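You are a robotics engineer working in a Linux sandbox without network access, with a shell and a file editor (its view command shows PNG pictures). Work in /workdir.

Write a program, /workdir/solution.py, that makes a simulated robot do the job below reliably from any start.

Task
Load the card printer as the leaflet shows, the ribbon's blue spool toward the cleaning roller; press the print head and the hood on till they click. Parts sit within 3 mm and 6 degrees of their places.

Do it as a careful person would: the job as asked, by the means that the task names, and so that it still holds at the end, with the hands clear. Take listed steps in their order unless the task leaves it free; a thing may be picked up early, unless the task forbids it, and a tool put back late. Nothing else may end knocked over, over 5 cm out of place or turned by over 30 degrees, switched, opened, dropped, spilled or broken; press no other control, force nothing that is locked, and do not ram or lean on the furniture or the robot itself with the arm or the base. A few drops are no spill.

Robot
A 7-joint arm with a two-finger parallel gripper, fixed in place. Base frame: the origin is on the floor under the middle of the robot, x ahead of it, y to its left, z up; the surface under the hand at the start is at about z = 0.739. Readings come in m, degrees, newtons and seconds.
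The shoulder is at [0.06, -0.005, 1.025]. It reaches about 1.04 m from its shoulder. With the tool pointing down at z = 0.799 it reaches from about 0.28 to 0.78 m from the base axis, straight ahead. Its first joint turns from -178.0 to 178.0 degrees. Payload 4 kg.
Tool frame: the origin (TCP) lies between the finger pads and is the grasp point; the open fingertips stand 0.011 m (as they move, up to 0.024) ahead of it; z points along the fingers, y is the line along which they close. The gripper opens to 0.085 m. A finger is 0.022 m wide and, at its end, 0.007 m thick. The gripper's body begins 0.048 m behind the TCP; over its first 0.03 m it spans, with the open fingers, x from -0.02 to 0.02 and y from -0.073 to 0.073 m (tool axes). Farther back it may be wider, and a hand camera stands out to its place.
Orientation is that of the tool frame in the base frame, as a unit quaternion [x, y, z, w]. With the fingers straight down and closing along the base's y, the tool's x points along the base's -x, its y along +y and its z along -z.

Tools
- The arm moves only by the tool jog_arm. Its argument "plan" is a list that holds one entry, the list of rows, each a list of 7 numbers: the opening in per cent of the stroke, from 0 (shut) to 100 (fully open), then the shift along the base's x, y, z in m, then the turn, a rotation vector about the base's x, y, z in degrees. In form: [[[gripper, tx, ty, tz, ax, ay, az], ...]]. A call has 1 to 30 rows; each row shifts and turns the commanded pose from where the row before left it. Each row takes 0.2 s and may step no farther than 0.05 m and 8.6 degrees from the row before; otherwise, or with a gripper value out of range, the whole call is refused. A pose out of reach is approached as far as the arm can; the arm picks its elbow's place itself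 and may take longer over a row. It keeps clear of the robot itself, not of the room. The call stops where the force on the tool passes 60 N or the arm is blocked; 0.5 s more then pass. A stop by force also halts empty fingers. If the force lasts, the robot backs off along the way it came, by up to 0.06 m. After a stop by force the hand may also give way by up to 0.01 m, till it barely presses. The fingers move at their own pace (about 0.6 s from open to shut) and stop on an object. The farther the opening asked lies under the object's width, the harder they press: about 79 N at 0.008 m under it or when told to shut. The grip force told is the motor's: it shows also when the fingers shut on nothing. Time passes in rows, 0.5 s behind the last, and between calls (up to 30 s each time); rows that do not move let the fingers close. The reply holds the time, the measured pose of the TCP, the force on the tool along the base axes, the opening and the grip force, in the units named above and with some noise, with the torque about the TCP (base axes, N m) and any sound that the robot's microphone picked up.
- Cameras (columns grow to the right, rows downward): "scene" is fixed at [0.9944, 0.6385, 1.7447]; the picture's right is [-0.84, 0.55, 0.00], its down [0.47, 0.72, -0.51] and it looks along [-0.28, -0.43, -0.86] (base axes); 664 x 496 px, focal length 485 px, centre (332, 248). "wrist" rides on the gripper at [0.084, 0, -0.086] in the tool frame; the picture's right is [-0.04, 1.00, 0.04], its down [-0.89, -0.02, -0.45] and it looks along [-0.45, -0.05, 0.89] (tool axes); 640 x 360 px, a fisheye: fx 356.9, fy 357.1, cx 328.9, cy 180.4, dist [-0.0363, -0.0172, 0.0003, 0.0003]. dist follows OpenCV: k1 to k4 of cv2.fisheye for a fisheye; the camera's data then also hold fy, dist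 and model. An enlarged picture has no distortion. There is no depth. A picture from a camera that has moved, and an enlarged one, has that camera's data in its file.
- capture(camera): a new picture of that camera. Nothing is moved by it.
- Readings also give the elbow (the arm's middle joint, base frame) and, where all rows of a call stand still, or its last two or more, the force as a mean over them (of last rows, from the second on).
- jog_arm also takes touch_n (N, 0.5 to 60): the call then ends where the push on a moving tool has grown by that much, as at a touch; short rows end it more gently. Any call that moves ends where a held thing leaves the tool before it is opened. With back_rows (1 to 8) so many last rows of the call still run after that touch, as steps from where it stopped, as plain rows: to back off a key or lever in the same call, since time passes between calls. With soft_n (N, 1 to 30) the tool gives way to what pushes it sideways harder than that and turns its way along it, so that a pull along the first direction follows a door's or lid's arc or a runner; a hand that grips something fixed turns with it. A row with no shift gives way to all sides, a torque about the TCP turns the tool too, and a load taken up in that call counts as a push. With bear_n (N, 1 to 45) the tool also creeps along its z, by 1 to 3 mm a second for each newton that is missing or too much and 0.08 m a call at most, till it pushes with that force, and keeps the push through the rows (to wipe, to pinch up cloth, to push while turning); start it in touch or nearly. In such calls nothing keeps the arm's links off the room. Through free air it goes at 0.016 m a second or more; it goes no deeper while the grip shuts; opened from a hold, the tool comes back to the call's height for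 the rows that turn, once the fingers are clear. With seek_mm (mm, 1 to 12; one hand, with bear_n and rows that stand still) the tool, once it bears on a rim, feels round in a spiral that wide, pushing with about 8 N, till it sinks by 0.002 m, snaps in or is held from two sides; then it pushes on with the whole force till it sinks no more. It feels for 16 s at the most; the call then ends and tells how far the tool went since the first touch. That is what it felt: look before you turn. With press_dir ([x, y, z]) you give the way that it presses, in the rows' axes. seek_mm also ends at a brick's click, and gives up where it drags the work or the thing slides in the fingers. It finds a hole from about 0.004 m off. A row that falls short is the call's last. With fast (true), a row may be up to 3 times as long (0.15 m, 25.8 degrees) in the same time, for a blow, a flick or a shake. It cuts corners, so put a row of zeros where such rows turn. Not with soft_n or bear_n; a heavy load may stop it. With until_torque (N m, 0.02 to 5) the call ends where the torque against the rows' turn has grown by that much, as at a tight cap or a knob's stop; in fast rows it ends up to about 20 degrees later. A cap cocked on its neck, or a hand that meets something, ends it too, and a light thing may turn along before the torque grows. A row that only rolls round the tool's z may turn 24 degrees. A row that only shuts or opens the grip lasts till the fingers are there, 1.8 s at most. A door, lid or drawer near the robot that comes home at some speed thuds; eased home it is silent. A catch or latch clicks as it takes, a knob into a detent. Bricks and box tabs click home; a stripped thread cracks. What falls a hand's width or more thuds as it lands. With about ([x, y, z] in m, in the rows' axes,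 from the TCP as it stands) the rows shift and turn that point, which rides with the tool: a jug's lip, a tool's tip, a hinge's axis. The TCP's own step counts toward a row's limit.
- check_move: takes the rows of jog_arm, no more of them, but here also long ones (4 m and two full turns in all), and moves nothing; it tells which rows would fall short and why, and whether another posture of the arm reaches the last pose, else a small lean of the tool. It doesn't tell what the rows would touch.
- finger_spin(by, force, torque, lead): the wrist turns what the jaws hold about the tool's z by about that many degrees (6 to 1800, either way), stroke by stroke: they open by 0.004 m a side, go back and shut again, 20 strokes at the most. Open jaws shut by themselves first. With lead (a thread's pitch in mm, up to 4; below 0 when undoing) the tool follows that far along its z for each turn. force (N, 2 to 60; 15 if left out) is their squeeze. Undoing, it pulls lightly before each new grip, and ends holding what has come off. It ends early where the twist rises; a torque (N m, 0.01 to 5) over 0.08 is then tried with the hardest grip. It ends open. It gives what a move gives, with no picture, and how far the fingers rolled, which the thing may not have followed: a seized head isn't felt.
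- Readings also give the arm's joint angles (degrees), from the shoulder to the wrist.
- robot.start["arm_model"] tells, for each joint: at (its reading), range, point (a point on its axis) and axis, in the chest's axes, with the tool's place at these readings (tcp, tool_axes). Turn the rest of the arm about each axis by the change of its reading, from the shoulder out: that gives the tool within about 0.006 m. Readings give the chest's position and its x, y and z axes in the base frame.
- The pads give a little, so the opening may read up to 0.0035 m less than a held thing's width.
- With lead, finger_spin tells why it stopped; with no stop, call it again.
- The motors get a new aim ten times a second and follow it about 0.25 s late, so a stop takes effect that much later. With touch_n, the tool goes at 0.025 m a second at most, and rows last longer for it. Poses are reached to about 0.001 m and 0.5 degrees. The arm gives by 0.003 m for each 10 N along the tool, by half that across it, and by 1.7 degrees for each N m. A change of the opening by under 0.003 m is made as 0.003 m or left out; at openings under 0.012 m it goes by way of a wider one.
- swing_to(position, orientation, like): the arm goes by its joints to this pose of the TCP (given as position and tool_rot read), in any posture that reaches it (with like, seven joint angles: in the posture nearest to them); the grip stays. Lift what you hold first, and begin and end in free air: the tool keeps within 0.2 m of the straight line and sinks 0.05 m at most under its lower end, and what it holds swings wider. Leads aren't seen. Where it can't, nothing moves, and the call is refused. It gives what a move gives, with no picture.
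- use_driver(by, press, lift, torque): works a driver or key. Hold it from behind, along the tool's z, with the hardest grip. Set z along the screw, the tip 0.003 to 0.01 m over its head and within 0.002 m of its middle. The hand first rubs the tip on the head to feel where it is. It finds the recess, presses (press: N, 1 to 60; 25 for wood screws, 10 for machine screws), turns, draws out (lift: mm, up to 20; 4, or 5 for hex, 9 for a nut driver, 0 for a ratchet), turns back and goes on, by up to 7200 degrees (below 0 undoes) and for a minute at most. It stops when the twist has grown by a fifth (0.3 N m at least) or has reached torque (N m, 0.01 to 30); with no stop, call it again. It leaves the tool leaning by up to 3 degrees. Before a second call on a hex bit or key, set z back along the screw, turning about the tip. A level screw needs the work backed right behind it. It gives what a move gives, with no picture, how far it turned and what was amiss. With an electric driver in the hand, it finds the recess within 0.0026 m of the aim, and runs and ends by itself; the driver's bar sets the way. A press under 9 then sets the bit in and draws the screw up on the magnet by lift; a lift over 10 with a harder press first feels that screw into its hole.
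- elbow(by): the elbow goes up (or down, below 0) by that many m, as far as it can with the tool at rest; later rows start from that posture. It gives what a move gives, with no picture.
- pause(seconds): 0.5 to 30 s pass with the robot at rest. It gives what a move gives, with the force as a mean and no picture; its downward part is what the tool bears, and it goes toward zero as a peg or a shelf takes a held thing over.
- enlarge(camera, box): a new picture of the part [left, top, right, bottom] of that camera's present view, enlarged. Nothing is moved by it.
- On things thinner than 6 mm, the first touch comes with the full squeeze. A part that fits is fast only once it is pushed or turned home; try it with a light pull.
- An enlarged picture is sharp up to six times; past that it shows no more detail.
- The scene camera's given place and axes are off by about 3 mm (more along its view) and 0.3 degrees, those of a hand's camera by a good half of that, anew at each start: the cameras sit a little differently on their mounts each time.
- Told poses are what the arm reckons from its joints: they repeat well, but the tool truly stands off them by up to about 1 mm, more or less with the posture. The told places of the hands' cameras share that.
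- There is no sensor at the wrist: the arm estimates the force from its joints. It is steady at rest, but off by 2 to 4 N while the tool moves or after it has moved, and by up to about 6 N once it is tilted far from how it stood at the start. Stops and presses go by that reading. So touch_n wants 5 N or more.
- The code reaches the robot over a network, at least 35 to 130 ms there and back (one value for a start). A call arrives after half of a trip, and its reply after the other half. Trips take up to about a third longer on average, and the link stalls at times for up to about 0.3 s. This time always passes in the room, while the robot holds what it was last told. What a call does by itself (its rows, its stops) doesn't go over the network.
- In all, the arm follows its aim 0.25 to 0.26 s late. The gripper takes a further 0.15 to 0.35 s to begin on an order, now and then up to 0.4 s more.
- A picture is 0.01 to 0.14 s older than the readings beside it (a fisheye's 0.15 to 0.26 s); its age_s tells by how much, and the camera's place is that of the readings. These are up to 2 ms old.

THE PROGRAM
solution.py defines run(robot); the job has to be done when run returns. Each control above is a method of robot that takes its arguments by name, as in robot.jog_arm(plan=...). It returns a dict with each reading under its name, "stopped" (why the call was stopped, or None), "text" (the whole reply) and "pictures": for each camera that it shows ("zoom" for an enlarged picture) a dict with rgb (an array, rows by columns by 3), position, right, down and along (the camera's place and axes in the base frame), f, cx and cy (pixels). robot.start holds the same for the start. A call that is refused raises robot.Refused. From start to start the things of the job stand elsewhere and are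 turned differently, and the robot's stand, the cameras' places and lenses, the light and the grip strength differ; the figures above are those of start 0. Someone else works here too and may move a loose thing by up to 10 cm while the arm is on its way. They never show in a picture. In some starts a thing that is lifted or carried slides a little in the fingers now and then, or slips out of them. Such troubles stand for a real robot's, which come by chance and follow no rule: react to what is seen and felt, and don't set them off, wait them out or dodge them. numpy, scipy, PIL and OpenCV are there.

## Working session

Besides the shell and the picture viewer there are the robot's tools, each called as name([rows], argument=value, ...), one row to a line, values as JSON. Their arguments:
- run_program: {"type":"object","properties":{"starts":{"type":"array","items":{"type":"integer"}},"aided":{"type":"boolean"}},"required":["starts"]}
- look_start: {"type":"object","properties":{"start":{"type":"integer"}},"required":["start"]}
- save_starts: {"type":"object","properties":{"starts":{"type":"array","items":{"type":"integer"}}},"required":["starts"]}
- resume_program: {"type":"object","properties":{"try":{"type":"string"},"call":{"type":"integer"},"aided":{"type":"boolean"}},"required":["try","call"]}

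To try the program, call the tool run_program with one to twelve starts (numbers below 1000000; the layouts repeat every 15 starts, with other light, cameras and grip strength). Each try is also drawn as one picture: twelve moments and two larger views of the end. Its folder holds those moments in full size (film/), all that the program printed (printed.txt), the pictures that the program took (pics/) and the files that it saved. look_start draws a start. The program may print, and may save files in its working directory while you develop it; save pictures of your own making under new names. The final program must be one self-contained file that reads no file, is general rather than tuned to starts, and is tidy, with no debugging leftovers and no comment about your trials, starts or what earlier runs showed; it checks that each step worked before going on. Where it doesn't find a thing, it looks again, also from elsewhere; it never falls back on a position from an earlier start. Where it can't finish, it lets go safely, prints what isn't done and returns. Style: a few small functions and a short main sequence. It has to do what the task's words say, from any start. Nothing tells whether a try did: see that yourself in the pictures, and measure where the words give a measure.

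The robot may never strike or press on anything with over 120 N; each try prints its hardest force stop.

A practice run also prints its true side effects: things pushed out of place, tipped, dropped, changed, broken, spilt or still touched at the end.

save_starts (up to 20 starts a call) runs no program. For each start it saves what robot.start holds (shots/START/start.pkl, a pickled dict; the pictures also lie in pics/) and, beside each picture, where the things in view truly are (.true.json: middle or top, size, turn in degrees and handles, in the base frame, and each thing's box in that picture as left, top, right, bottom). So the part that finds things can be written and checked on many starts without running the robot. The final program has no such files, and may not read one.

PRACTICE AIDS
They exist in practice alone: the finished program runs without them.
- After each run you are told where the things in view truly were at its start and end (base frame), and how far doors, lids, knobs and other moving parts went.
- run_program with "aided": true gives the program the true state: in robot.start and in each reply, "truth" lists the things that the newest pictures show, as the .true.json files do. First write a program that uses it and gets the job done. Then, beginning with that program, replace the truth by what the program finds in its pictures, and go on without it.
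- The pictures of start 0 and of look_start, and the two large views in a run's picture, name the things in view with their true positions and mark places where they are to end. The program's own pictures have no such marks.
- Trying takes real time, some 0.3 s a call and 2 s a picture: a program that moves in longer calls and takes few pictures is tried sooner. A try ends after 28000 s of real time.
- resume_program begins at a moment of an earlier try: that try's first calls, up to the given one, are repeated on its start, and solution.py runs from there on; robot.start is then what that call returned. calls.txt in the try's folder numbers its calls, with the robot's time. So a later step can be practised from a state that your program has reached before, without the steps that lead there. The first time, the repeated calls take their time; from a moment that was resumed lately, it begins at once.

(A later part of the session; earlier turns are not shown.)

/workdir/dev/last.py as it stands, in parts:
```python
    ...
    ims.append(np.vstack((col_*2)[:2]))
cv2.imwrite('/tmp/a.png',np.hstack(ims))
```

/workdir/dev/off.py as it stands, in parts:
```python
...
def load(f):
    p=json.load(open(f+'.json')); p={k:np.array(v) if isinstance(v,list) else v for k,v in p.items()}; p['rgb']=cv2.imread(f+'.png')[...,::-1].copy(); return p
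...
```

run_program(starts=[104,105,106,107,108,109])

```text
start 104: the program ran to its end; ended at 655 s after 314 calls; force stops 0; side effects: none; picture: runs/046_start104/film.png
truly, at the start (base frame, m): cleaning roller middle [0.397, -0.237, 0.76], turned 110.0 degrees; ribbon cassette middle [0.489, 0.585, 0.768], turned -17.0 degrees; blank card stack middle [0.777, -0.052, 0.754], turned -105.0 degrees; card weight middle [0.619, -0.289, 0.749], turned 79.0 degrees; card catcher middle [0.59, 0.472, 0.753], turned -150.0 degrees; print head middle [0.478, -0.019, 0.744], turned -10.0 degrees; printer hood middle [0.371, 0.426, 0.764], turned -173.0 degrees; card printer leaflet middle [0.321, 0.011, 0.859], turned 96.0 degrees; card printer middle [0.652, 0.203, 0.783], turned 150.0 degrees
truly, at the end (base frame, m): blank card stack middle [0.784, 0.128, 0.801], turned 150.0 degrees; card weight middle [0.783, 0.129, 0.834], turned 150.0 degrees; card catcher middle [0.517, 0.281, 0.769], turned -30.0 degrees; printer hood middle [0.654, 0.202, 0.854], turned 150.0 degrees; card printer middle [0.652, 0.203, 0.783], turned 150.0 degrees
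The printer is loaded.

start 105: the program ran to its end; ended at 892 s after 408 calls; force stops 0; side effects: none; picture: runs/046_start105/film.png
truly, at the start (base frame, m): cleaning roller middle [0.701, -0.131, 0.765], turned -118.0 degrees; ribbon cassette middle [0.704, 0.598, 0.773], turned -156.0 degrees; blank card stack middle [0.513, -0.125, 0.759], turned 173.0 degrees; card weight middle [0.822, 0.33, 0.754], turned -168.0 degrees; card catcher middle [0.695, -0.294, 0.758], turned 100.0 degrees; print head middle [0.51, 0.018, 0.749], turned -29.0 degrees; printer hood middle [0.469, 0.399, 0.769], turned -129.0 degrees; print head rest middle [0.58, -0.278, 0.749], turned 52.0 degrees; card printer leaflet middle [0.343, 0.055, 0.863], turned 88.0 degrees
truly, at the end (base frame, m): blank card stack middle [0.724, 0.003, 0.805], turned 108.0 degrees; card weight middle [0.724, 0.003, 0.839], turned 107.0 degrees; card catcher middle [0.63, 0.295, 0.774], turned 107.0 degrees; printer hood middle [0.678, 0.146, 0.858], turned 108.0 degrees; card printer middle [0.678, 0.148, 0.788], turned 108.0 degrees; card printer leaflet middle [0.343, 0.055, 0.863], turned 88.0 degrees
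ribbon cassette: it no longer lies where it was seen
print head: it did not come up with the hand
print head: it no longer lies where it was seen
print head: the jaws did not close on its handle
The printer is loaded.

start 106: the program ran to its end; ended at 937 s after 445 calls; force stops 0; side effects: none; picture: runs/046_start106/film.png
truly, at the start (base frame, m): cleaning roller middle [0.763, -0.152, 0.766], turned -63.0 degrees; ribbon cassette middle [0.587, 0.497, 0.773], turned -48.0 degrees; blank card stack middle [0.605, -0.142, 0.76], turned 16.0 degrees; card weight middle [0.544, 0.103, 0.755], turned 154.0 degrees; card catcher middle [0.831, 0.33, 0.759], turned 108.0 degrees; print head middle [0.661, -0.357, 0.751], turned 28.0 degrees; printer hood middle [0.5, 0.287, 0.77], turned -113.0 degrees; card printer leaflet middle [0.366, -0.049, 0.866], turned 91.0 degrees; card printer middle [0.705, 0.149, 0.787], turned 96.0 degrees; print head rest middle [0.579, -0.247, 0.751], turned 48.0 degrees
truly, at the end (base frame, m): blank card stack middle [0.72, 0.01, 0.803], turned -84.0 degrees; card weight middle [0.72, 0.01, 0.834], turned 96.0 degrees; card catcher middle [0.691, 0.291, 0.774], turned 96.0 degrees; printer hood middle [0.705, 0.147, 0.852], turned -84.0 degrees; card printer middle [0.705, 0.149, 0.787], turned 96.0 degrees
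print head: it did not come up with the hand
print head: the arm was stopped on its way: the held thing left the tool; the commanded pose is now the measured one
print head: the arm was stopped on its way: the held thing left the tool; the commanded pose is now the measured one
card stack: the arm was stopped on its way: the held thing left the tool; the commanded pose is now the measured one
The printer is loaded.

start 107: the program ran to its end; ended at 625 s after 326 calls; force stops 0; side effects: none; picture: runs/046_start107/film.png
truly, at the start (base frame, m): cleaning roller middle [0.59, -0.458, 0.767], turned -25.0 degrees; ribbon cassette middle [0.66, 0.427, 0.775], turned 147.0 degrees; blank card stack middle [0.464, -0.003, 0.76], turned -97.0 degrees; card weight middle [0.837, 0.21, 0.755], turned 98.0 degrees; card catcher middle [0.661, -0.315, 0.759], turned 102.0 degrees; print head middle [0.478, -0.23, 0.75], turned 138.0 degrees; printer hood middle [0.466, 0.188, 0.771], turned 84.0 degrees; card printer leaflet middle [0.31, -0.138, 0.875], turned 87.0 degrees; card printer middle [0.663, 0.012, 0.79], turned 104.0 degrees
truly, at the end (base frame, m): blank card stack middle [0.699, -0.138, 0.808], turned -76.0 degrees; card weight middle [0.699, -0.137, 0.842], turned 102.0 degrees; card catcher middle [0.626, 0.165, 0.776], turned 104.0 degrees; printer hood middle [0.663, 0.01, 0.861], turned 104.0 degrees; card printer middle [0.663, 0.012, 0.79], turned 104.0 degrees
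card catcher: the arm was stopped on its way: the held thing left the tool; the commanded pose is now the measured one
The printer is loaded.

start 108: the program ran to its end; ended at 657 s after 317 calls; force stops 0; side effects: none; picture: runs/046_start108/film.png
truly, at the start (base frame, m): cleaning roller middle [0.698, -0.286, 0.77], turned 78.0 degrees; ribbon cassette middle [0.762, 0.323, 0.778], turned 7.0 degrees; blank card stack middle [0.473, 0.026, 0.764], turned 113.0 degrees; card weight middle [0.626, -0.387, 0.759], turned 178.0 degrees; card catcher middle [0.639, 0.369, 0.763], turned 95.0 degrees; print head middle [0.519, -0.29, 0.754], turned 38.0 degrees; printer hood middle [0.384, 0.267, 0.774], turned -58.0 degrees; card printer leaflet middle [0.301, -0.127, 0.885], turned 88.0 degrees; print head rest middle [0.498, -0.367, 0.754], turned 86.0 degrees; card printer middle [0.634, -0.031, 0.792], turned 101.0 degrees
truly, at the end (base frame, m): blank card stack middle [0.662, -0.18, 0.81], turned -80.0 degrees; card weight middle [0.662, -0.18, 0.843], turned -80.0 degrees; card catcher middle [0.606, 0.12, 0.779], turned 101.0 degrees; printer hood middle [0.634, -0.033, 0.863], turned -80.0 degrees; card printer middle [0.634, -0.031, 0.792], turned 101.0 degrees
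The printer is loaded.

start 109: the program ran to its end; ended at 710 s after 343 calls; force stops 0; side effects: none; picture: runs/046_start109/film.png
truly, at the start (base frame, m): cleaning roller middle [0.646, -0.183, 0.759], turned 130.0 degrees; ribbon cassette middle [0.567, 0.397, 0.767], turned -109.0 degrees; blank card stack middle [0.48, -0.114, 0.753], turned -102.0 degrees; card weight middle [0.705, 0.356, 0.748], turned -45.0 degrees; card catcher middle [0.766, -0.201, 0.752], turned 13.0 degrees; print head middle [0.594, -0.372, 0.743], turned -13.0 degrees; printer hood middle [0.394, 0.3, 0.763], turned -74.0 degrees; print head rest middle [0.489, -0.305, 0.743], turned 133.0 degrees; card printer leaflet middle [0.314, -0.037, 0.871], turned 88.0 degrees
truly, at the end (base frame, m): blank card stack middle [0.614, -0.063, 0.798], turned -92.0 degrees; card weight middle [0.614, -0.063, 0.831], turned -92.0 degrees; card catcher middle [0.626, 0.235, 0.768], turned -92.0 degrees; printer hood middle [0.619, 0.082, 0.85], turned -92.0 degrees; card printer middle [0.62, 0.084, 0.781], turned 88.0 degrees
print head: the arm was stopped on its way: the held thing left the tool; the commanded pose is now the measured one
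print head: it no longer lies where it was seen
The printer is loaded.
```

```bash
cd /workdir/runs/046_start105; ls . film; ls pics | head -8; ls pics | wc -l; cat pics/$(ls pics | grep json | tail -3 | head -1); cat printed.txt; df -h /workdir | tail -1
```

```text
.:
calls.txt
film
film.png
pics
printed.txt
solution.py

film:
00_0s.png
01_44s.png
02_95s.png
03_147s.png
04_190s.png
05_242s.png
06_309s.png
07_386s.png
08_488s.png
09_616s.png
10_760s.png
11_892s.png
000_scene.json
000_scene.png
000_wrist.json
000_wrist.png
005_zoom.json
005_zoom.png
006_zoom.json
006_zoom.png
236
{"position": [0.9555, 0.8367, 1.6062], "right": [-0.9029, 0.4298, 0.0], "down": [0.3198, 0.6719, -0.668], "along": [-0.2871, -0.6031, -0.7442], "f": 1972.3, "cx": 229.7, "cy": 97.7, "age_s": 0.076}ribbon cassette: it no longer lies where it was seen
print head: it did not come up with the hand
print head: it no longer lies where it was seen
print head: the jaws did not close on its handle
The printer is loaded.
/dev/vda        252G  8.9G   73G  11% /
```

View /workdir/runs/046_start105/film.png

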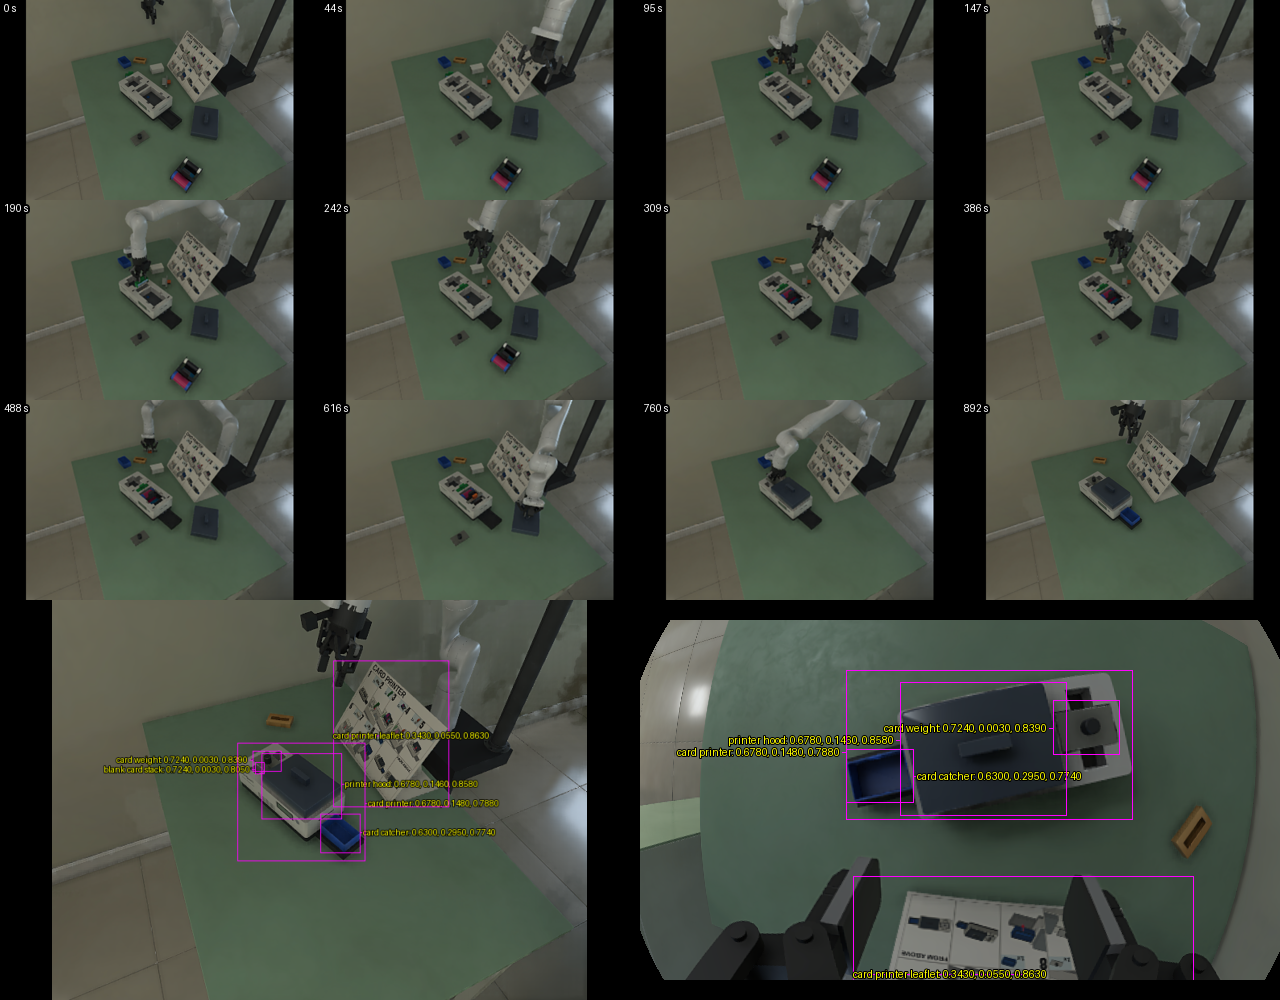

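```bash
cd /workdir/dev; export OMP_NUM_THREADS=1; cat > hid.py <<'E'
"""last scene picture of the open printer: hid.py run:x,y,z,yaw ..."""
import sys,glob,json,cv2,numpy as np
ims=[]
for a in sys.argv[1:]:
    n,p=a.split(':'); x,y,z,yaw=map(float,p.split(',')); r=f'/workdir/runs/{n}/pics'; s=json.load(open(r+'/000_scene.json')); best=None
    ax=np.array([np.cos(np.radians(yaw)),np.sin(np.radians(yaw)),0])
    for f in sorted(glob.glob(r+'/*_zoom.json')):
        j=json.load(open(f))
        if j['position']!=s['position']: continue
        im=cv2.imread(f[:-4]+'png')
        def pr(q): d=q-j['position']; w=d@j['along']; return np.array([j['cx']+j['f']*(d@j['right'])/w,j['cy']+j['f']*(d@j['down'])/w]),j['f']/w
        c,k=pr(np.array([x,y,z+.045])); h,_=pr(np.array([x,y,z+.052])+.0345*ax); R=int(.115*k)
        if (c<R).any() or (c>np.array(im.shape[1::-1])-R).any(): continue
        q=int(.012*k); w=im[int(h[1])-q:int(h[1])+q,int(h[0])-q:int(h[0])+q].astype(float)
        if ((w[...,2]>1.3*w[...,1])&(w[...,1]>1.3*w[...,0])).mean()>.2 and abs(im.shape[0]/k-.5)<.12:
            best=cv2.resize(im[int(c[1])-R:int(c[1])+R,int(c[0])-R:int(c[0])+R],(420,420),interpolation=cv2.INTER_CUBIC)
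            best=np.clip(best*(235/np.percentile(best,98)),0,255).astype(np.uint8); cv2.putText(best,n+' '+f.split('/')[-1][:3],(4,16),0,.55,(0,255,255),2)
    ims.append(best if best is not None else np.zeros((420,420,3),np.uint8))
while len(ims)%3: ims.append(np.zeros((420,420,3),np.uint8))
cv2.imwrite('/tmp/a.png',np.vstack([np.hstack(ims[i:i+3]) for i in range(0,len(ims),3)]))
E
python3 hid.py 046_start104:.652,.203,.783,150 046_start105:.678,.148,.788,108 046_start106:.705,.149,.787,96 046_start107:.663,.012,.79,104 046_start108:.634,-.031,.792,101 046_start109:.62,.084,.781,88
```

```text
(no output)
```

View /tmp/a.png

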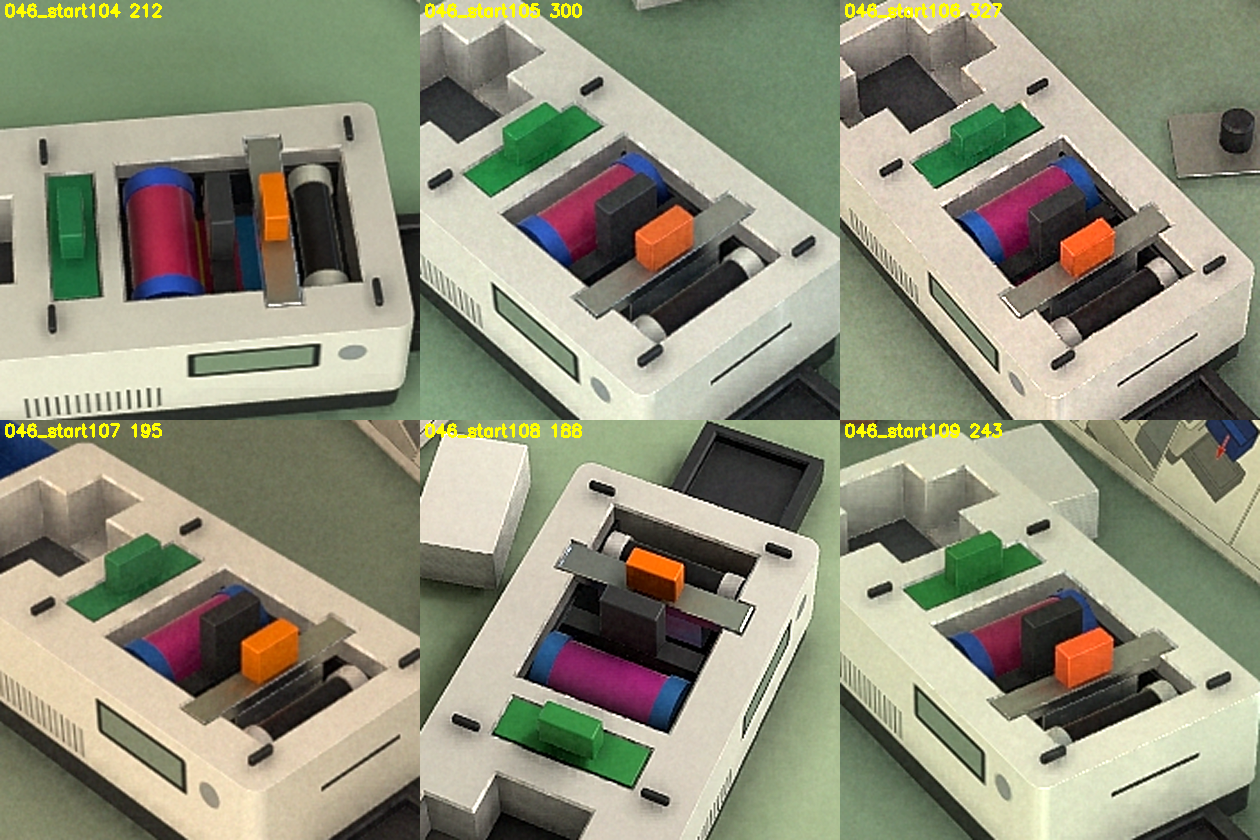

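run_program(starts=[110,111,112,113,114,115])

```text
start 110: the program ran to its end; ended at 723 s after 353 calls; force stops 0; side effects: none; picture: runs/047_start110/film.png
truly, at the start (base frame, m): cleaning roller middle [0.763, -0.07, 0.759], turned 40.0 degrees; ribbon cassette middle [0.422, 0.406, 0.767], turned -94.0 degrees; blank card stack middle [0.601, -0.111, 0.754], turned 138.0 degrees; card weight middle [0.472, 0.199, 0.749], turned 99.0 degrees; card catcher middle [0.555, 0.444, 0.753], turned -176.0 degrees; print head middle [0.462, -0.028, 0.744], turned 29.0 degrees; printer hood middle [0.466, 0.611, 0.763], turned -23.0 degrees
truly, at the end (base frame, m): blank card stack middle [0.596, 0.028, 0.798], turned -122.0 degrees; card weight middle [0.596, 0.028, 0.829], turned 59.0 degrees; card catcher middle [0.746, 0.273, 0.768], turned -121.0 degrees; printer hood middle [0.668, 0.148, 0.847], turned -122.0 degrees; card printer middle [0.669, 0.149, 0.781], turned 58.0 degrees
hood: it no longer lies where it was seen
The printer is loaded.

start 111: the program ran to its end; ended at 943 s after 444 calls; force stops 0; side effects: none; picture: runs/047_start111/film.png
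truly, at the start (base frame, m): cleaning roller middle [0.616, 0.243, 0.774], turned -76.0 degrees; ribbon cassette middle [0.82, -0.364, 0.782], turned -134.0 degrees; blank card stack middle [0.783, 0.131, 0.768], turned -51.0 degrees; card weight middle [0.779, -0.099, 0.763], turned -1.0 degrees; card catcher middle [0.641, -0.368, 0.767], turned 8.0 degrees; print head middle [0.492, 0.166, 0.758], turned -33.0 degrees; printer hood middle [0.468, -0.454, 0.778], turned -169.0 degrees; card printer middle [0.61, -0.09, 0.797], turned -70.0 degrees
truly, at the end (base frame, m): blank card stack middle [0.557, 0.055, 0.815], turned -70.0 degrees; card weight middle [0.557, 0.054, 0.849], turned 110.0 degrees; card catcher middle [0.664, -0.237, 0.783], turned 110.0 degrees; printer hood middle [0.609, -0.088, 0.869], turned -70.0 degrees; card printer middle [0.61, -0.09, 0.797], turned -70.0 degrees
ribbon cassette: it did not come up with the hand
print head: the arm was stopped on its way: the held thing left the tool; the commanded pose is now the measured one
card weight: the arm was stopped on its way: the held thing left the tool; the commanded pose is now the measured one
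The printer is loaded.

start 112: the program ran to its end; ended at 715 s after 356 calls; force stops 0; side effects: none; picture: runs/047_start112/film.png
truly, at the start (base frame, m): cleaning roller middle [0.534, -0.291, 0.758], turned 7.0 degrees; ribbon cassette middle [0.718, 0.55, 0.766], turned -142.0 degrees; blank card stack middle [0.478, -0.023, 0.752], turned 117.0 degrees; card weight middle [0.719, -0.1, 0.747], turned -13.0 degrees; card catcher middle [0.54, 0.451, 0.751], turned 72.0 degrees; print head middle [0.467, -0.281, 0.742], turned -160.0 degrees; printer hood middle [0.363, 0.46, 0.762], turned -41.0 degrees; card printer leaflet middle [0.297, -0.004, 0.86], turned 87.0 degrees; card printer middle [0.592, 0.171, 0.781], turned 121.0 degrees
truly, at the end (base frame, m): blank card stack middle [0.669, 0.043, 0.799], turned -59.0 degrees; card weight middle [0.67, 0.042, 0.832], turned -59.0 degrees; card catcher middle [0.514, 0.303, 0.767], turned 121.0 degrees; printer hood middle [0.593, 0.17, 0.851], turned -59.0 degrees; card printer middle [0.592, 0.171, 0.781], turned 121.0 degrees
card stack: it no longer lies where it was seen
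card weight: the arm was stopped on its way: the held thing left the tool; the commanded pose is now the measured one
The printer is loaded.

start 113: the program ran to its end; ended at 855 s after 424 calls; force stops 0; side effects: none; picture: runs/047_start113/film.png
truly, at the start (base frame, m): cleaning roller middle [0.622, 0.288, 0.768], turned 75.0 degrees; ribbon cassette middle [0.768, -0.356, 0.776], turned 146.0 degrees; blank card stack middle [0.489, 0.174, 0.763], turned 104.0 degrees; card weight middle [0.762, 0.029, 0.758], turned 84.0 degrees; card catcher middle [0.492, -0.273, 0.762], turned -11.0 degrees; print head middle [0.741, 0.232, 0.753], turned -156.0 degrees; printer hood middle [0.53, -0.453, 0.772], turned -99.0 degrees; card printer middle [0.622, -0.054, 0.789], turned -72.0 degrees
truly, at the end (base frame, m): blank card stack middle [0.579, 0.078, 0.805], turned 109.0 degrees; card weight middle [0.579, 0.078, 0.836], turned 109.0 degrees; card catcher middle [0.666, -0.189, 0.776], turned -72.0 degrees; printer hood middle [0.622, -0.053, 0.854], turned -72.0 degrees; card printer middle [0.622, -0.054, 0.789], turned -72.0 degrees
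print head: the arm was stopped on its way: the held thing left the tool; the commanded pose is now the measured one
print head: the arm was stopped on its way: the held thing left the tool; the commanded pose is now the measured one
The printer is loaded.

start 114: the program ran to its end; ended at 695 s after 342 calls; force stops 0; side effects: none; picture: runs/047_start114/film.png
truly, at the start (base frame, m): cleaning roller middle [0.663, 0.292, 0.768], turned 86.0 degrees; ribbon cassette middle [0.89, -0.319, 0.776], turned 112.0 degrees; blank card stack middle [0.476, -0.302, 0.763], turned -28.0 degrees; card weight middle [0.574, 0.355, 0.758], turned -156.0 degrees; card catcher middle [0.657, 0.112, 0.762], turned -156.0 degrees; print head middle [0.442, 0.052, 0.753], turned 178.0 degrees; printer hood middle [0.455, -0.568, 0.772], turned 46.0 degrees; print head rest middle [0.715, 0.222, 0.753], turned -65.0 degrees
truly, at the end (base frame, m): card weight middle [0.648, -0.032, 0.838], turned 87.0 degrees; card catcher middle [0.632, -0.32, 0.777], turned 87.0 degrees; printer hood middle [0.64, -0.173, 0.856], turned 86.0 degrees; card printer middle [0.64, -0.175, 0.79], turned -93.0 degrees
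The printer is loaded.

start 115: the program ran to its end; ended at 967 s after 429 calls; force stops 0; side effects: none; picture: runs/047_start115/film.png
truly, at the start (base frame, m): cleaning roller middle [0.516, 0.036, 0.76], turned -121.0 degrees; ribbon cassette middle [0.72, 0.75, 0.769], turned 80.0 degrees; blank card stack middle [0.643, -0.138, 0.754], turned 144.0 degrees; card weight middle [0.708, 0.594, 0.749], turned -132.0 degrees; card catcher middle [0.507, 0.236, 0.753], turned 60.0 degrees; print head middle [0.417, -0.12, 0.744], turned 10.0 degrees; printer hood middle [0.419, 0.532, 0.764], turned -109.0 degrees; card printer leaflet middle [0.346, 0.174, 0.862], turned 86.0 degrees; card printer middle [0.699, 0.267, 0.783], turned 64.0 degrees; print head rest middle [0.523, -0.077, 0.744], turned 92.0 degrees
truly, at the end (base frame, m): card weight middle [0.634, 0.129, 0.835], turned -115.0 degrees; card catcher middle [0.766, 0.407, 0.77], turned 64.0 degrees; printer hood middle [0.698, 0.265, 0.855], turned -116.0 degrees; card printer middle [0.699, 0.267, 0.783], turned 64.0 degrees; card printer leaflet middle [0.346, 0.174, 0.862], turned 86.0 degrees
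print head: it no longer lies where it was seen
card weight: the arm was stopped on its way: the held thing left the tool; the commanded pose is now the measured one
The printer is loaded.
```

```bash
cd /workdir/dev; export OMP_NUM_THREADS=1; python3 hid.py 047_start110:.669,.149,.781,58 047_start111:.61,-.09,.797,-70 047_start112:.592,.171,.781,121 047_start113:.622,-.054,.789,-72 047_start114:.64,-.175,.79,-93 047_start115:.699,.267,.783,64
```

```text
(no output)
```

View /tmp/a.png

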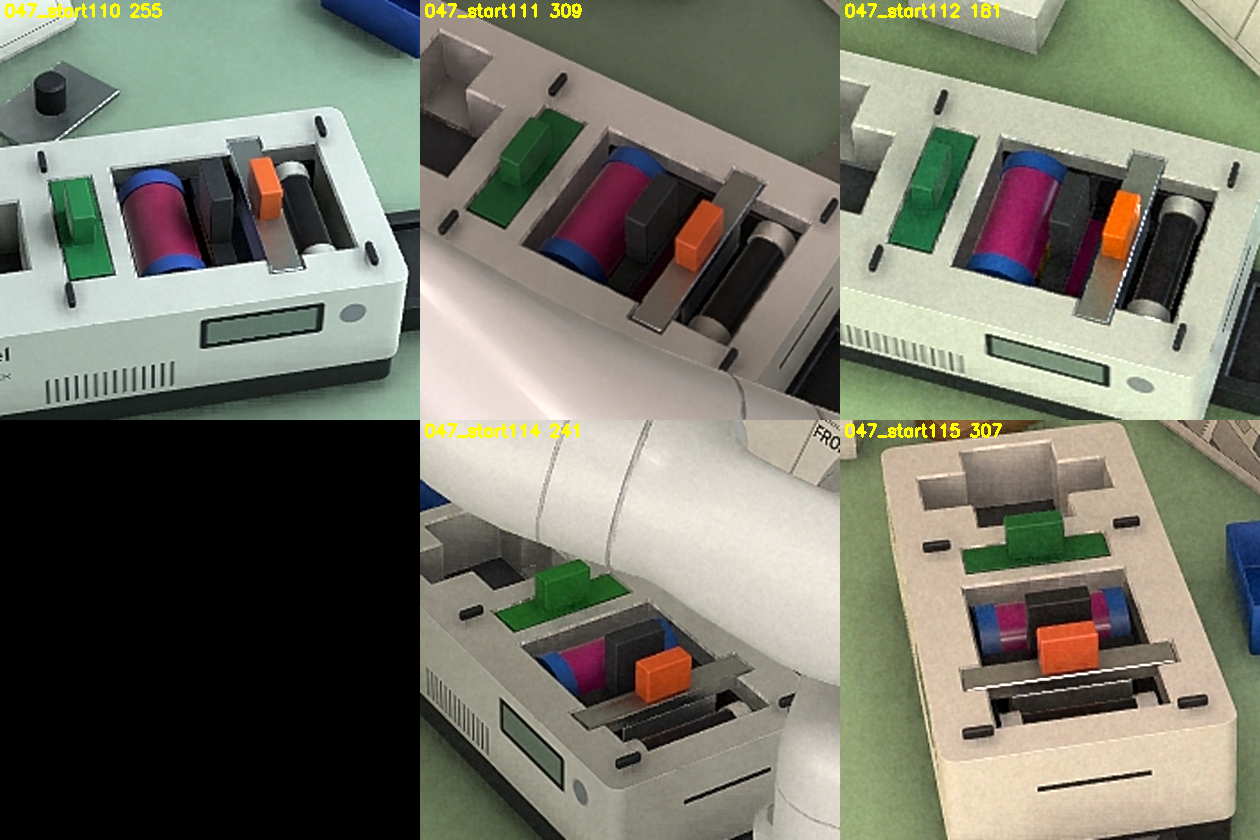

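```bash
cd /workdir/runs/047_start113; python3 - <<'E'
import glob,cv2,numpy as np
fs=[f for f in sorted(glob.glob('pics/*_zoom.png')) if 270<=int(f[5:8])<=325][:16]
fs+=sorted(glob.glob('film/*.png'))[8:11]
ims=[]
for f in fs:
    im=cv2.resize(cv2.imread(f),(320,220),interpolation=cv2.INTER_AREA); cv2.putText(im,f[5:-4],(4,16),0,.5,(0,255,255),2); ims.append(im)
while len(ims)%4: ims.append(0*ims[0])
cv2.imwrite('/tmp/a.png',np.vstack([np.hstack(ims[i:i+4]) for i in range(0,len(ims),4)]))
E
```

```text
(no output)
```

View /tmp/a.png

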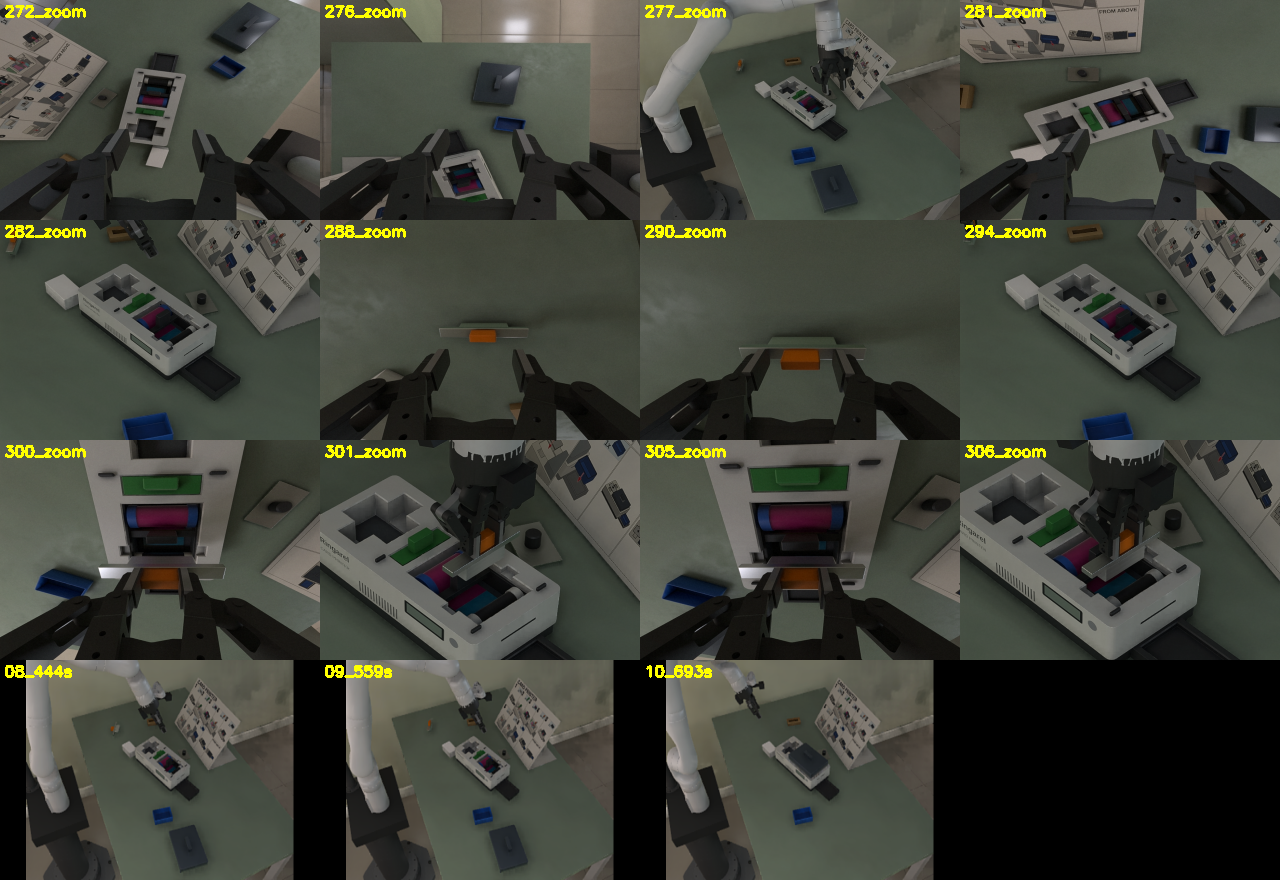

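```bash
cd /workdir/runs/047_start113; python3 - <<'E'
import glob,cv2,numpy as np
fs=[f for f in sorted(glob.glob('pics/*_zoom.png')) if 310<=int(f[5:8])][:9]
ims=[]
for f in fs:
    im=cv2.resize(cv2.imread(f),(426,310),interpolation=cv2.INTER_AREA); im=np.clip(im*1.6,0,255).astype(np.uint8); cv2.putText(im,f[5:-4],(4,16),0,.5,(0,255,255),2); ims.append(im)
cv2.imwrite('/tmp/a.png',np.vstack([np.hstack(ims[i:i+3]) for i in range(0,len(ims),3)]))
E
sed -n 305,335p calls.txt | tr '\n' ';'
```

```text
305 653.1 s jog_arm;306 653.1 s enlarge;307 653.2 s enlarge;308 657.5 s jog_arm;309 659.5 s jog_arm;310 659.5 s enlarge;311 659.6 s enlarge;312 664.1 s jog_arm;313 666.3 s jog_arm;314 667.5 s jog_arm;315 668.6 s jog_arm;316 669.8 s jog_arm;317 670.9 s jog_arm;318 672.1 s jog_arm;319 673.3 s jog_arm;320 674.5 s jog_arm;321 676.0 s jog_arm;322 678.0 s jog_arm;323 687.9 s swing_to;324 689.0 s jog_arm;325 689.1 s enlarge;326 689.2 s enlarge;327 692.7 s jog_arm;328 700.8 s swing_to;329 702.0 s jog_arm;330 702.0 s enlarge;331 705.7 s jog_arm;332 705.8 s enlarge;333 707.3 s jog_arm;334 709.3 s jog_arm;335 712.1 s jog_arm;
```

View /tmp/a.png

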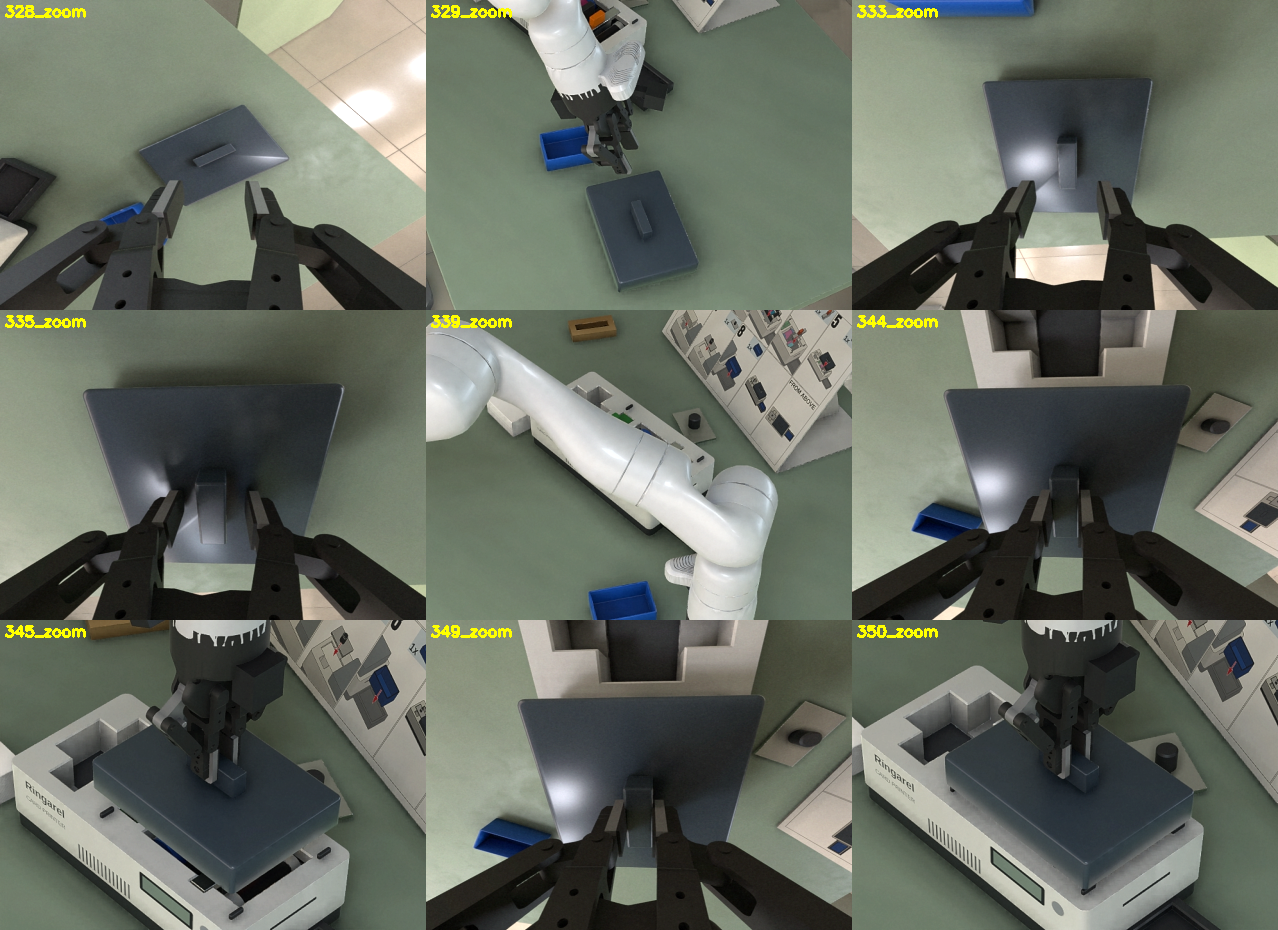

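```bash
cd /workdir/runs/047_start113; python3 - <<'E'
import cv2,numpy as np
a=cv2.imread('pics/345_zoom.png'); h,w=a.shape[:2]; a=a[int(.66*h):,int(.3*w):int(.68*w)]
b=cv2.imread('pics/329_zoom.png'); h,w=b.shape[:2]; b=b[:int(.24*h),int(.3*w):int(.57*w)]
cv2.imwrite('/tmp/a.png',np.clip(1.7*np.hstack([cv2.resize(x,(560,380),interpolation=cv2.INTER_CUBIC) for x in(a,b)]),0,255))
E
```

```text
[ WARN:0@0.040] global loadsave.cpp:1063 imwrite_ Unsupported depth image for selected encoder is fallbacked to CV_8U.
```

View /tmp/a.png

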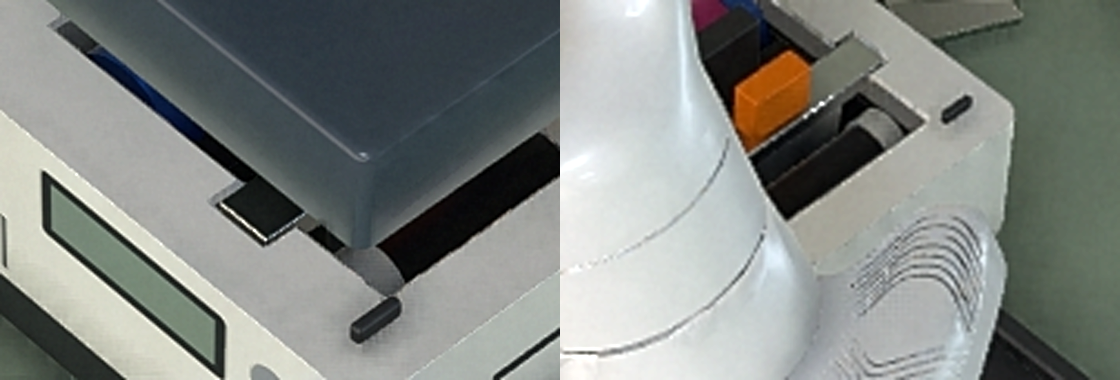

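run_program(starts=[116,117,118,119,120,121])

```text
start 116: the program ran to its end; ended at 1082 s after 513 calls; force stops 0; side effects: none; picture: runs/048_start116/film.png
truly, at the start (base frame, m): cleaning roller middle [0.771, -0.027, 0.753], turned 82.0 degrees; ribbon cassette middle [0.673, 0.763, 0.761], turned -35.0 degrees; blank card stack middle [0.76, 0.034, 0.748], turned 6.0 degrees; card weight middle [0.549, 0.604, 0.743], turned -132.0 degrees; card catcher middle [0.489, 0.13, 0.747], turned 111.0 degrees; print head middle [0.601, -0.137, 0.739], turned -1.0 degrees; printer hood middle [0.384, 0.549, 0.757], turned -151.0 degrees; card printer leaflet middle [0.312, 0.181, 0.873], turned 93.0 degrees; card printer middle [0.627, 0.363, 0.775], turned 89.0 degrees; print head rest middle [0.511, 0.01, 0.753], turned 74.0 degrees
truly, at the end (base frame, m): card weight middle [0.625, 0.223, 0.822], turned 89.0 degrees; card catcher middle [0.63, 0.506, 0.762], turned 88.0 degrees; printer hood middle [0.627, 0.361, 0.84], turned 89.0 degrees; card printer middle [0.627, 0.363, 0.775], turned 89.0 degrees
ribbon cassette: it no longer lies where it was seen
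ribbon cassette: the arm was stopped on its way: the held thing left the tool; the commanded pose is now the measured one
print head: the arm was stopped on its way: the held thing left the tool; the commanded pose is now the measured one
print head: it did not come up with the hand
print head: the arm was stopped on its way: the held thing left the tool; the commanded pose is now the measured one
The printer is loaded.

start 117: the program ran to its end; ended at 575 s after 288 calls; force stops 0; side effects: none; picture: runs/048_start117/film.png
truly, at the start (base frame, m): cleaning roller middle [0.464, 0.076, 0.772], turned -83.0 degrees; ribbon cassette middle [0.791, -0.339, 0.78], turned -74.0 degrees; blank card stack middle [0.636, -0.388, 0.767], turned -18.0 degrees; card weight middle [0.457, 0.293, 0.762], turned 5.0 degrees; card catcher middle [0.68, 0.162, 0.766], turned 34.0 degrees; print head middle [0.735, 0.366, 0.758], turned 13.0 degrees; printer hood middle [0.476, -0.522, 0.776], turned 180.0 degrees; card printer middle [0.61, -0.126, 0.793], turned -95.0 degrees; print head rest middle [0.692, 0.263, 0.772], turned -89.0 degrees
truly, at the end (base frame, m): card weight middle [0.622, 0.013, 0.84], turned -95.0 degrees; card catcher middle [0.598, -0.268, 0.781], turned 85.0 degrees; printer hood middle [0.61, -0.124, 0.858], turned -95.0 degrees; card printer middle [0.61, -0.126, 0.793], turned -95.0 degrees
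The printer is loaded.

start 118: the program ran to its end; ended at 920 s after 428 calls; force stops 0; side effects: cp rest was pushed out of place; picture: runs/048_start118/film.png
truly, at the start (base frame, m): cleaning roller middle [0.676, -0.247, 0.764], turned -1.0 degrees; ribbon cassette middle [0.45, 0.402, 0.771], turned -172.0 degrees; blank card stack middle [0.566, 0.504, 0.758], turned -69.0 degrees; card weight middle [0.778, -0.116, 0.753], turned 103.0 degrees; card catcher middle [0.546, -0.196, 0.757], turned 179.0 degrees; print head middle [0.659, -0.417, 0.749], turned 80.0 degrees; printer hood middle [0.356, 0.257, 0.768], turned -171.0 degrees
truly, at the end (base frame, m): blank card stack middle [0.59, -0.056, 0.801], turned 68.0 degrees; card weight middle [0.591, -0.055, 0.832], turned 68.0 degrees; card catcher middle [0.696, 0.208, 0.772], turned -112.0 degrees; printer hood middle [0.642, 0.073, 0.85], turned 68.0 degrees; card printer middle [0.642, 0.075, 0.785], turned 68.0 degrees
print head: the arm was stopped on its way: the held thing left the tool; the commanded pose is now the measured one
print head: it no longer lies where it was seen
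card stack: it did not come up with the hand
The printer is loaded.

start 119: the program ran to its end; ended at 682 s after 322 calls; force stops 0; side effects: none; picture: runs/048_start119/film.png
truly, at the start (base frame, m): cleaning roller middle [0.397, -0.237, 0.76], turned 110.0 degrees; ribbon cassette middle [0.489, 0.585, 0.768], turned -17.0 degrees; blank card stack middle [0.777, -0.052, 0.754], turned -105.0 degrees; card weight middle [0.619, -0.289, 0.749], turned 79.0 degrees; card catcher middle [0.59, 0.472, 0.753], turned -150.0 degrees; print head middle [0.477, -0.018, 0.744], turned -10.0 degrees; printer hood middle [0.371, 0.426, 0.764], turned -173.0 degrees; card printer leaflet middle [0.321, 0.011, 0.859], turned 96.0 degrees; print head rest middle [0.518, -0.231, 0.744], turned 59.0 degrees; card printer middle [0.652, 0.203, 0.783], turned 150.0 degrees
truly, at the end (base frame, m): blank card stack middle [0.785, 0.128, 0.801], turned 150.0 degrees; card weight middle [0.785, 0.128, 0.834], turned 150.0 degrees; card catcher middle [0.518, 0.281, 0.769], turned -30.0 degrees; printer hood middle [0.654, 0.202, 0.854], turned 150.0 degrees; card printer middle [0.652, 0.203, 0.783], turned 150.0 degrees
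hood: it no longer lies where it was seen
The printer is loaded.

start 120: the program ran to its end; ended at 688 s after 329 calls; force stops 0; side effects: none; picture: runs/048_start120/film.png
truly, at the start (base frame, m): cleaning roller middle [0.701, -0.131, 0.765], turned -118.0 degrees; ribbon cassette middle [0.704, 0.598, 0.773], turned -156.0 degrees; blank card stack middle [0.513, -0.125, 0.759], turned 173.0 degrees; card weight middle [0.822, 0.33, 0.754], turned -168.0 degrees; card catcher middle [0.695, -0.294, 0.758], turned 100.0 degrees; print head middle [0.51, 0.017, 0.749], turned -29.0 degrees; printer hood middle [0.469, 0.399, 0.769], turned -129.0 degrees; print head rest middle [0.58, -0.278, 0.749], turned 52.0 degrees
truly, at the end (base frame, m): blank card stack middle [0.724, 0.003, 0.805], turned 108.0 degrees; card weight middle [0.724, 0.004, 0.839], turned 108.0 degrees; card catcher middle [0.63, 0.295, 0.774], turned 108.0 degrees; printer hood middle [0.678, 0.146, 0.858], turned 108.0 degrees; card printer middle [0.677, 0.148, 0.788], turned 108.0 degrees; card printer leaflet middle [0.343, 0.055, 0.863], turned 88.0 degrees
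ribbon cassette: the arm was stopped on its way: the held thing left the tool; the commanded pose is now the measured one
The printer is loaded.

start 121: the program ran to its end; ended at 787 s after 376 calls; force stops 0; side effects: none; picture: runs/048_start121/film.png
truly, at the start (base frame, m): cleaning roller middle [0.763, -0.152, 0.766], turned -63.0 degrees; ribbon cassette middle [0.587, 0.497, 0.773], turned -48.0 degrees; blank card stack middle [0.605, -0.142, 0.76], turned 16.0 degrees; card weight middle [0.544, 0.103, 0.755], turned 154.0 degrees; card catcher middle [0.831, 0.33, 0.759], turned 108.0 degrees; print head middle [0.66, -0.357, 0.751], turned 28.0 degrees; printer hood middle [0.5, 0.287, 0.77], turned -113.0 degrees; card printer leaflet middle [0.366, -0.049, 0.866], turned 91.0 degrees; card printer middle [0.705, 0.149, 0.787], turned 96.0 degrees; print head rest middle [0.579, -0.247, 0.751], turned 48.0 degrees
truly, at the end (base frame, m): blank card stack middle [0.719, 0.01, 0.803], turned 96.0 degrees; card weight middle [0.72, 0.01, 0.834], turned 96.0 degrees; card catcher middle [0.691, 0.291, 0.774], turned 96.0 degrees; printer hood middle [0.705, 0.147, 0.852], turned -84.0 degrees; card printer middle [0.705, 0.149, 0.787], turned 96.0 degrees
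The printer is loaded.
```

```bash
cd /workdir/runs/048_start118; cat > /workdir/dev/sp.py <<'E'
"""crops round a point from all pictures in a range: sp.py run x,y,z radius from to"""
import sys,glob,json,cv2,numpy as np
r=f'/workdir/runs/{sys.argv[1]}/pics'; p=np.array(list(map(float,sys.argv[2].split(',')))); rad=float(sys.argv[3]); ims=[]
for f in sorted(glob.glob(r+'/*_zoom.json')):
    n=int(f.split('/')[-1][:3])
    if not int(sys.argv[4])<=n<=int(sys.argv[5]): continue
    j=json.load(open(f)); d=p-j['position']; w=d@j['along']
    if w<.03: continue
    c=np.array([j['cx']+j['f']*(d@j['right'])/w,j['cy']+j['f']*(d@j['down'])/w]); im=cv2.imread(f[:-4]+'png')
    if (c<0).any() or (c>im.shape[1::-1]).any(): continue
    s=106/(rad*j['f']/w); o=cv2.warpAffine(im,np.array([[s,0,106-s*c[0]],[0,s,106-s*c[1]]]),(212,212)); cv2.putText(o,str(n),(4,16),0,.55,(0,255,255),2); ims.append(o)
print(len(ims)); ims=ims[:30]
while len(ims)%6: ims.append(0*ims[0])
cv2.imwrite('/tmp/a.png',np.vstack([np.hstack(ims[i:i+6]) for i in range(0,len(ims),6)]))
E
python3 /workdir/dev/sp.py 048_start118 .575,-.279,.76 .15 90 300
```

```text
31
```

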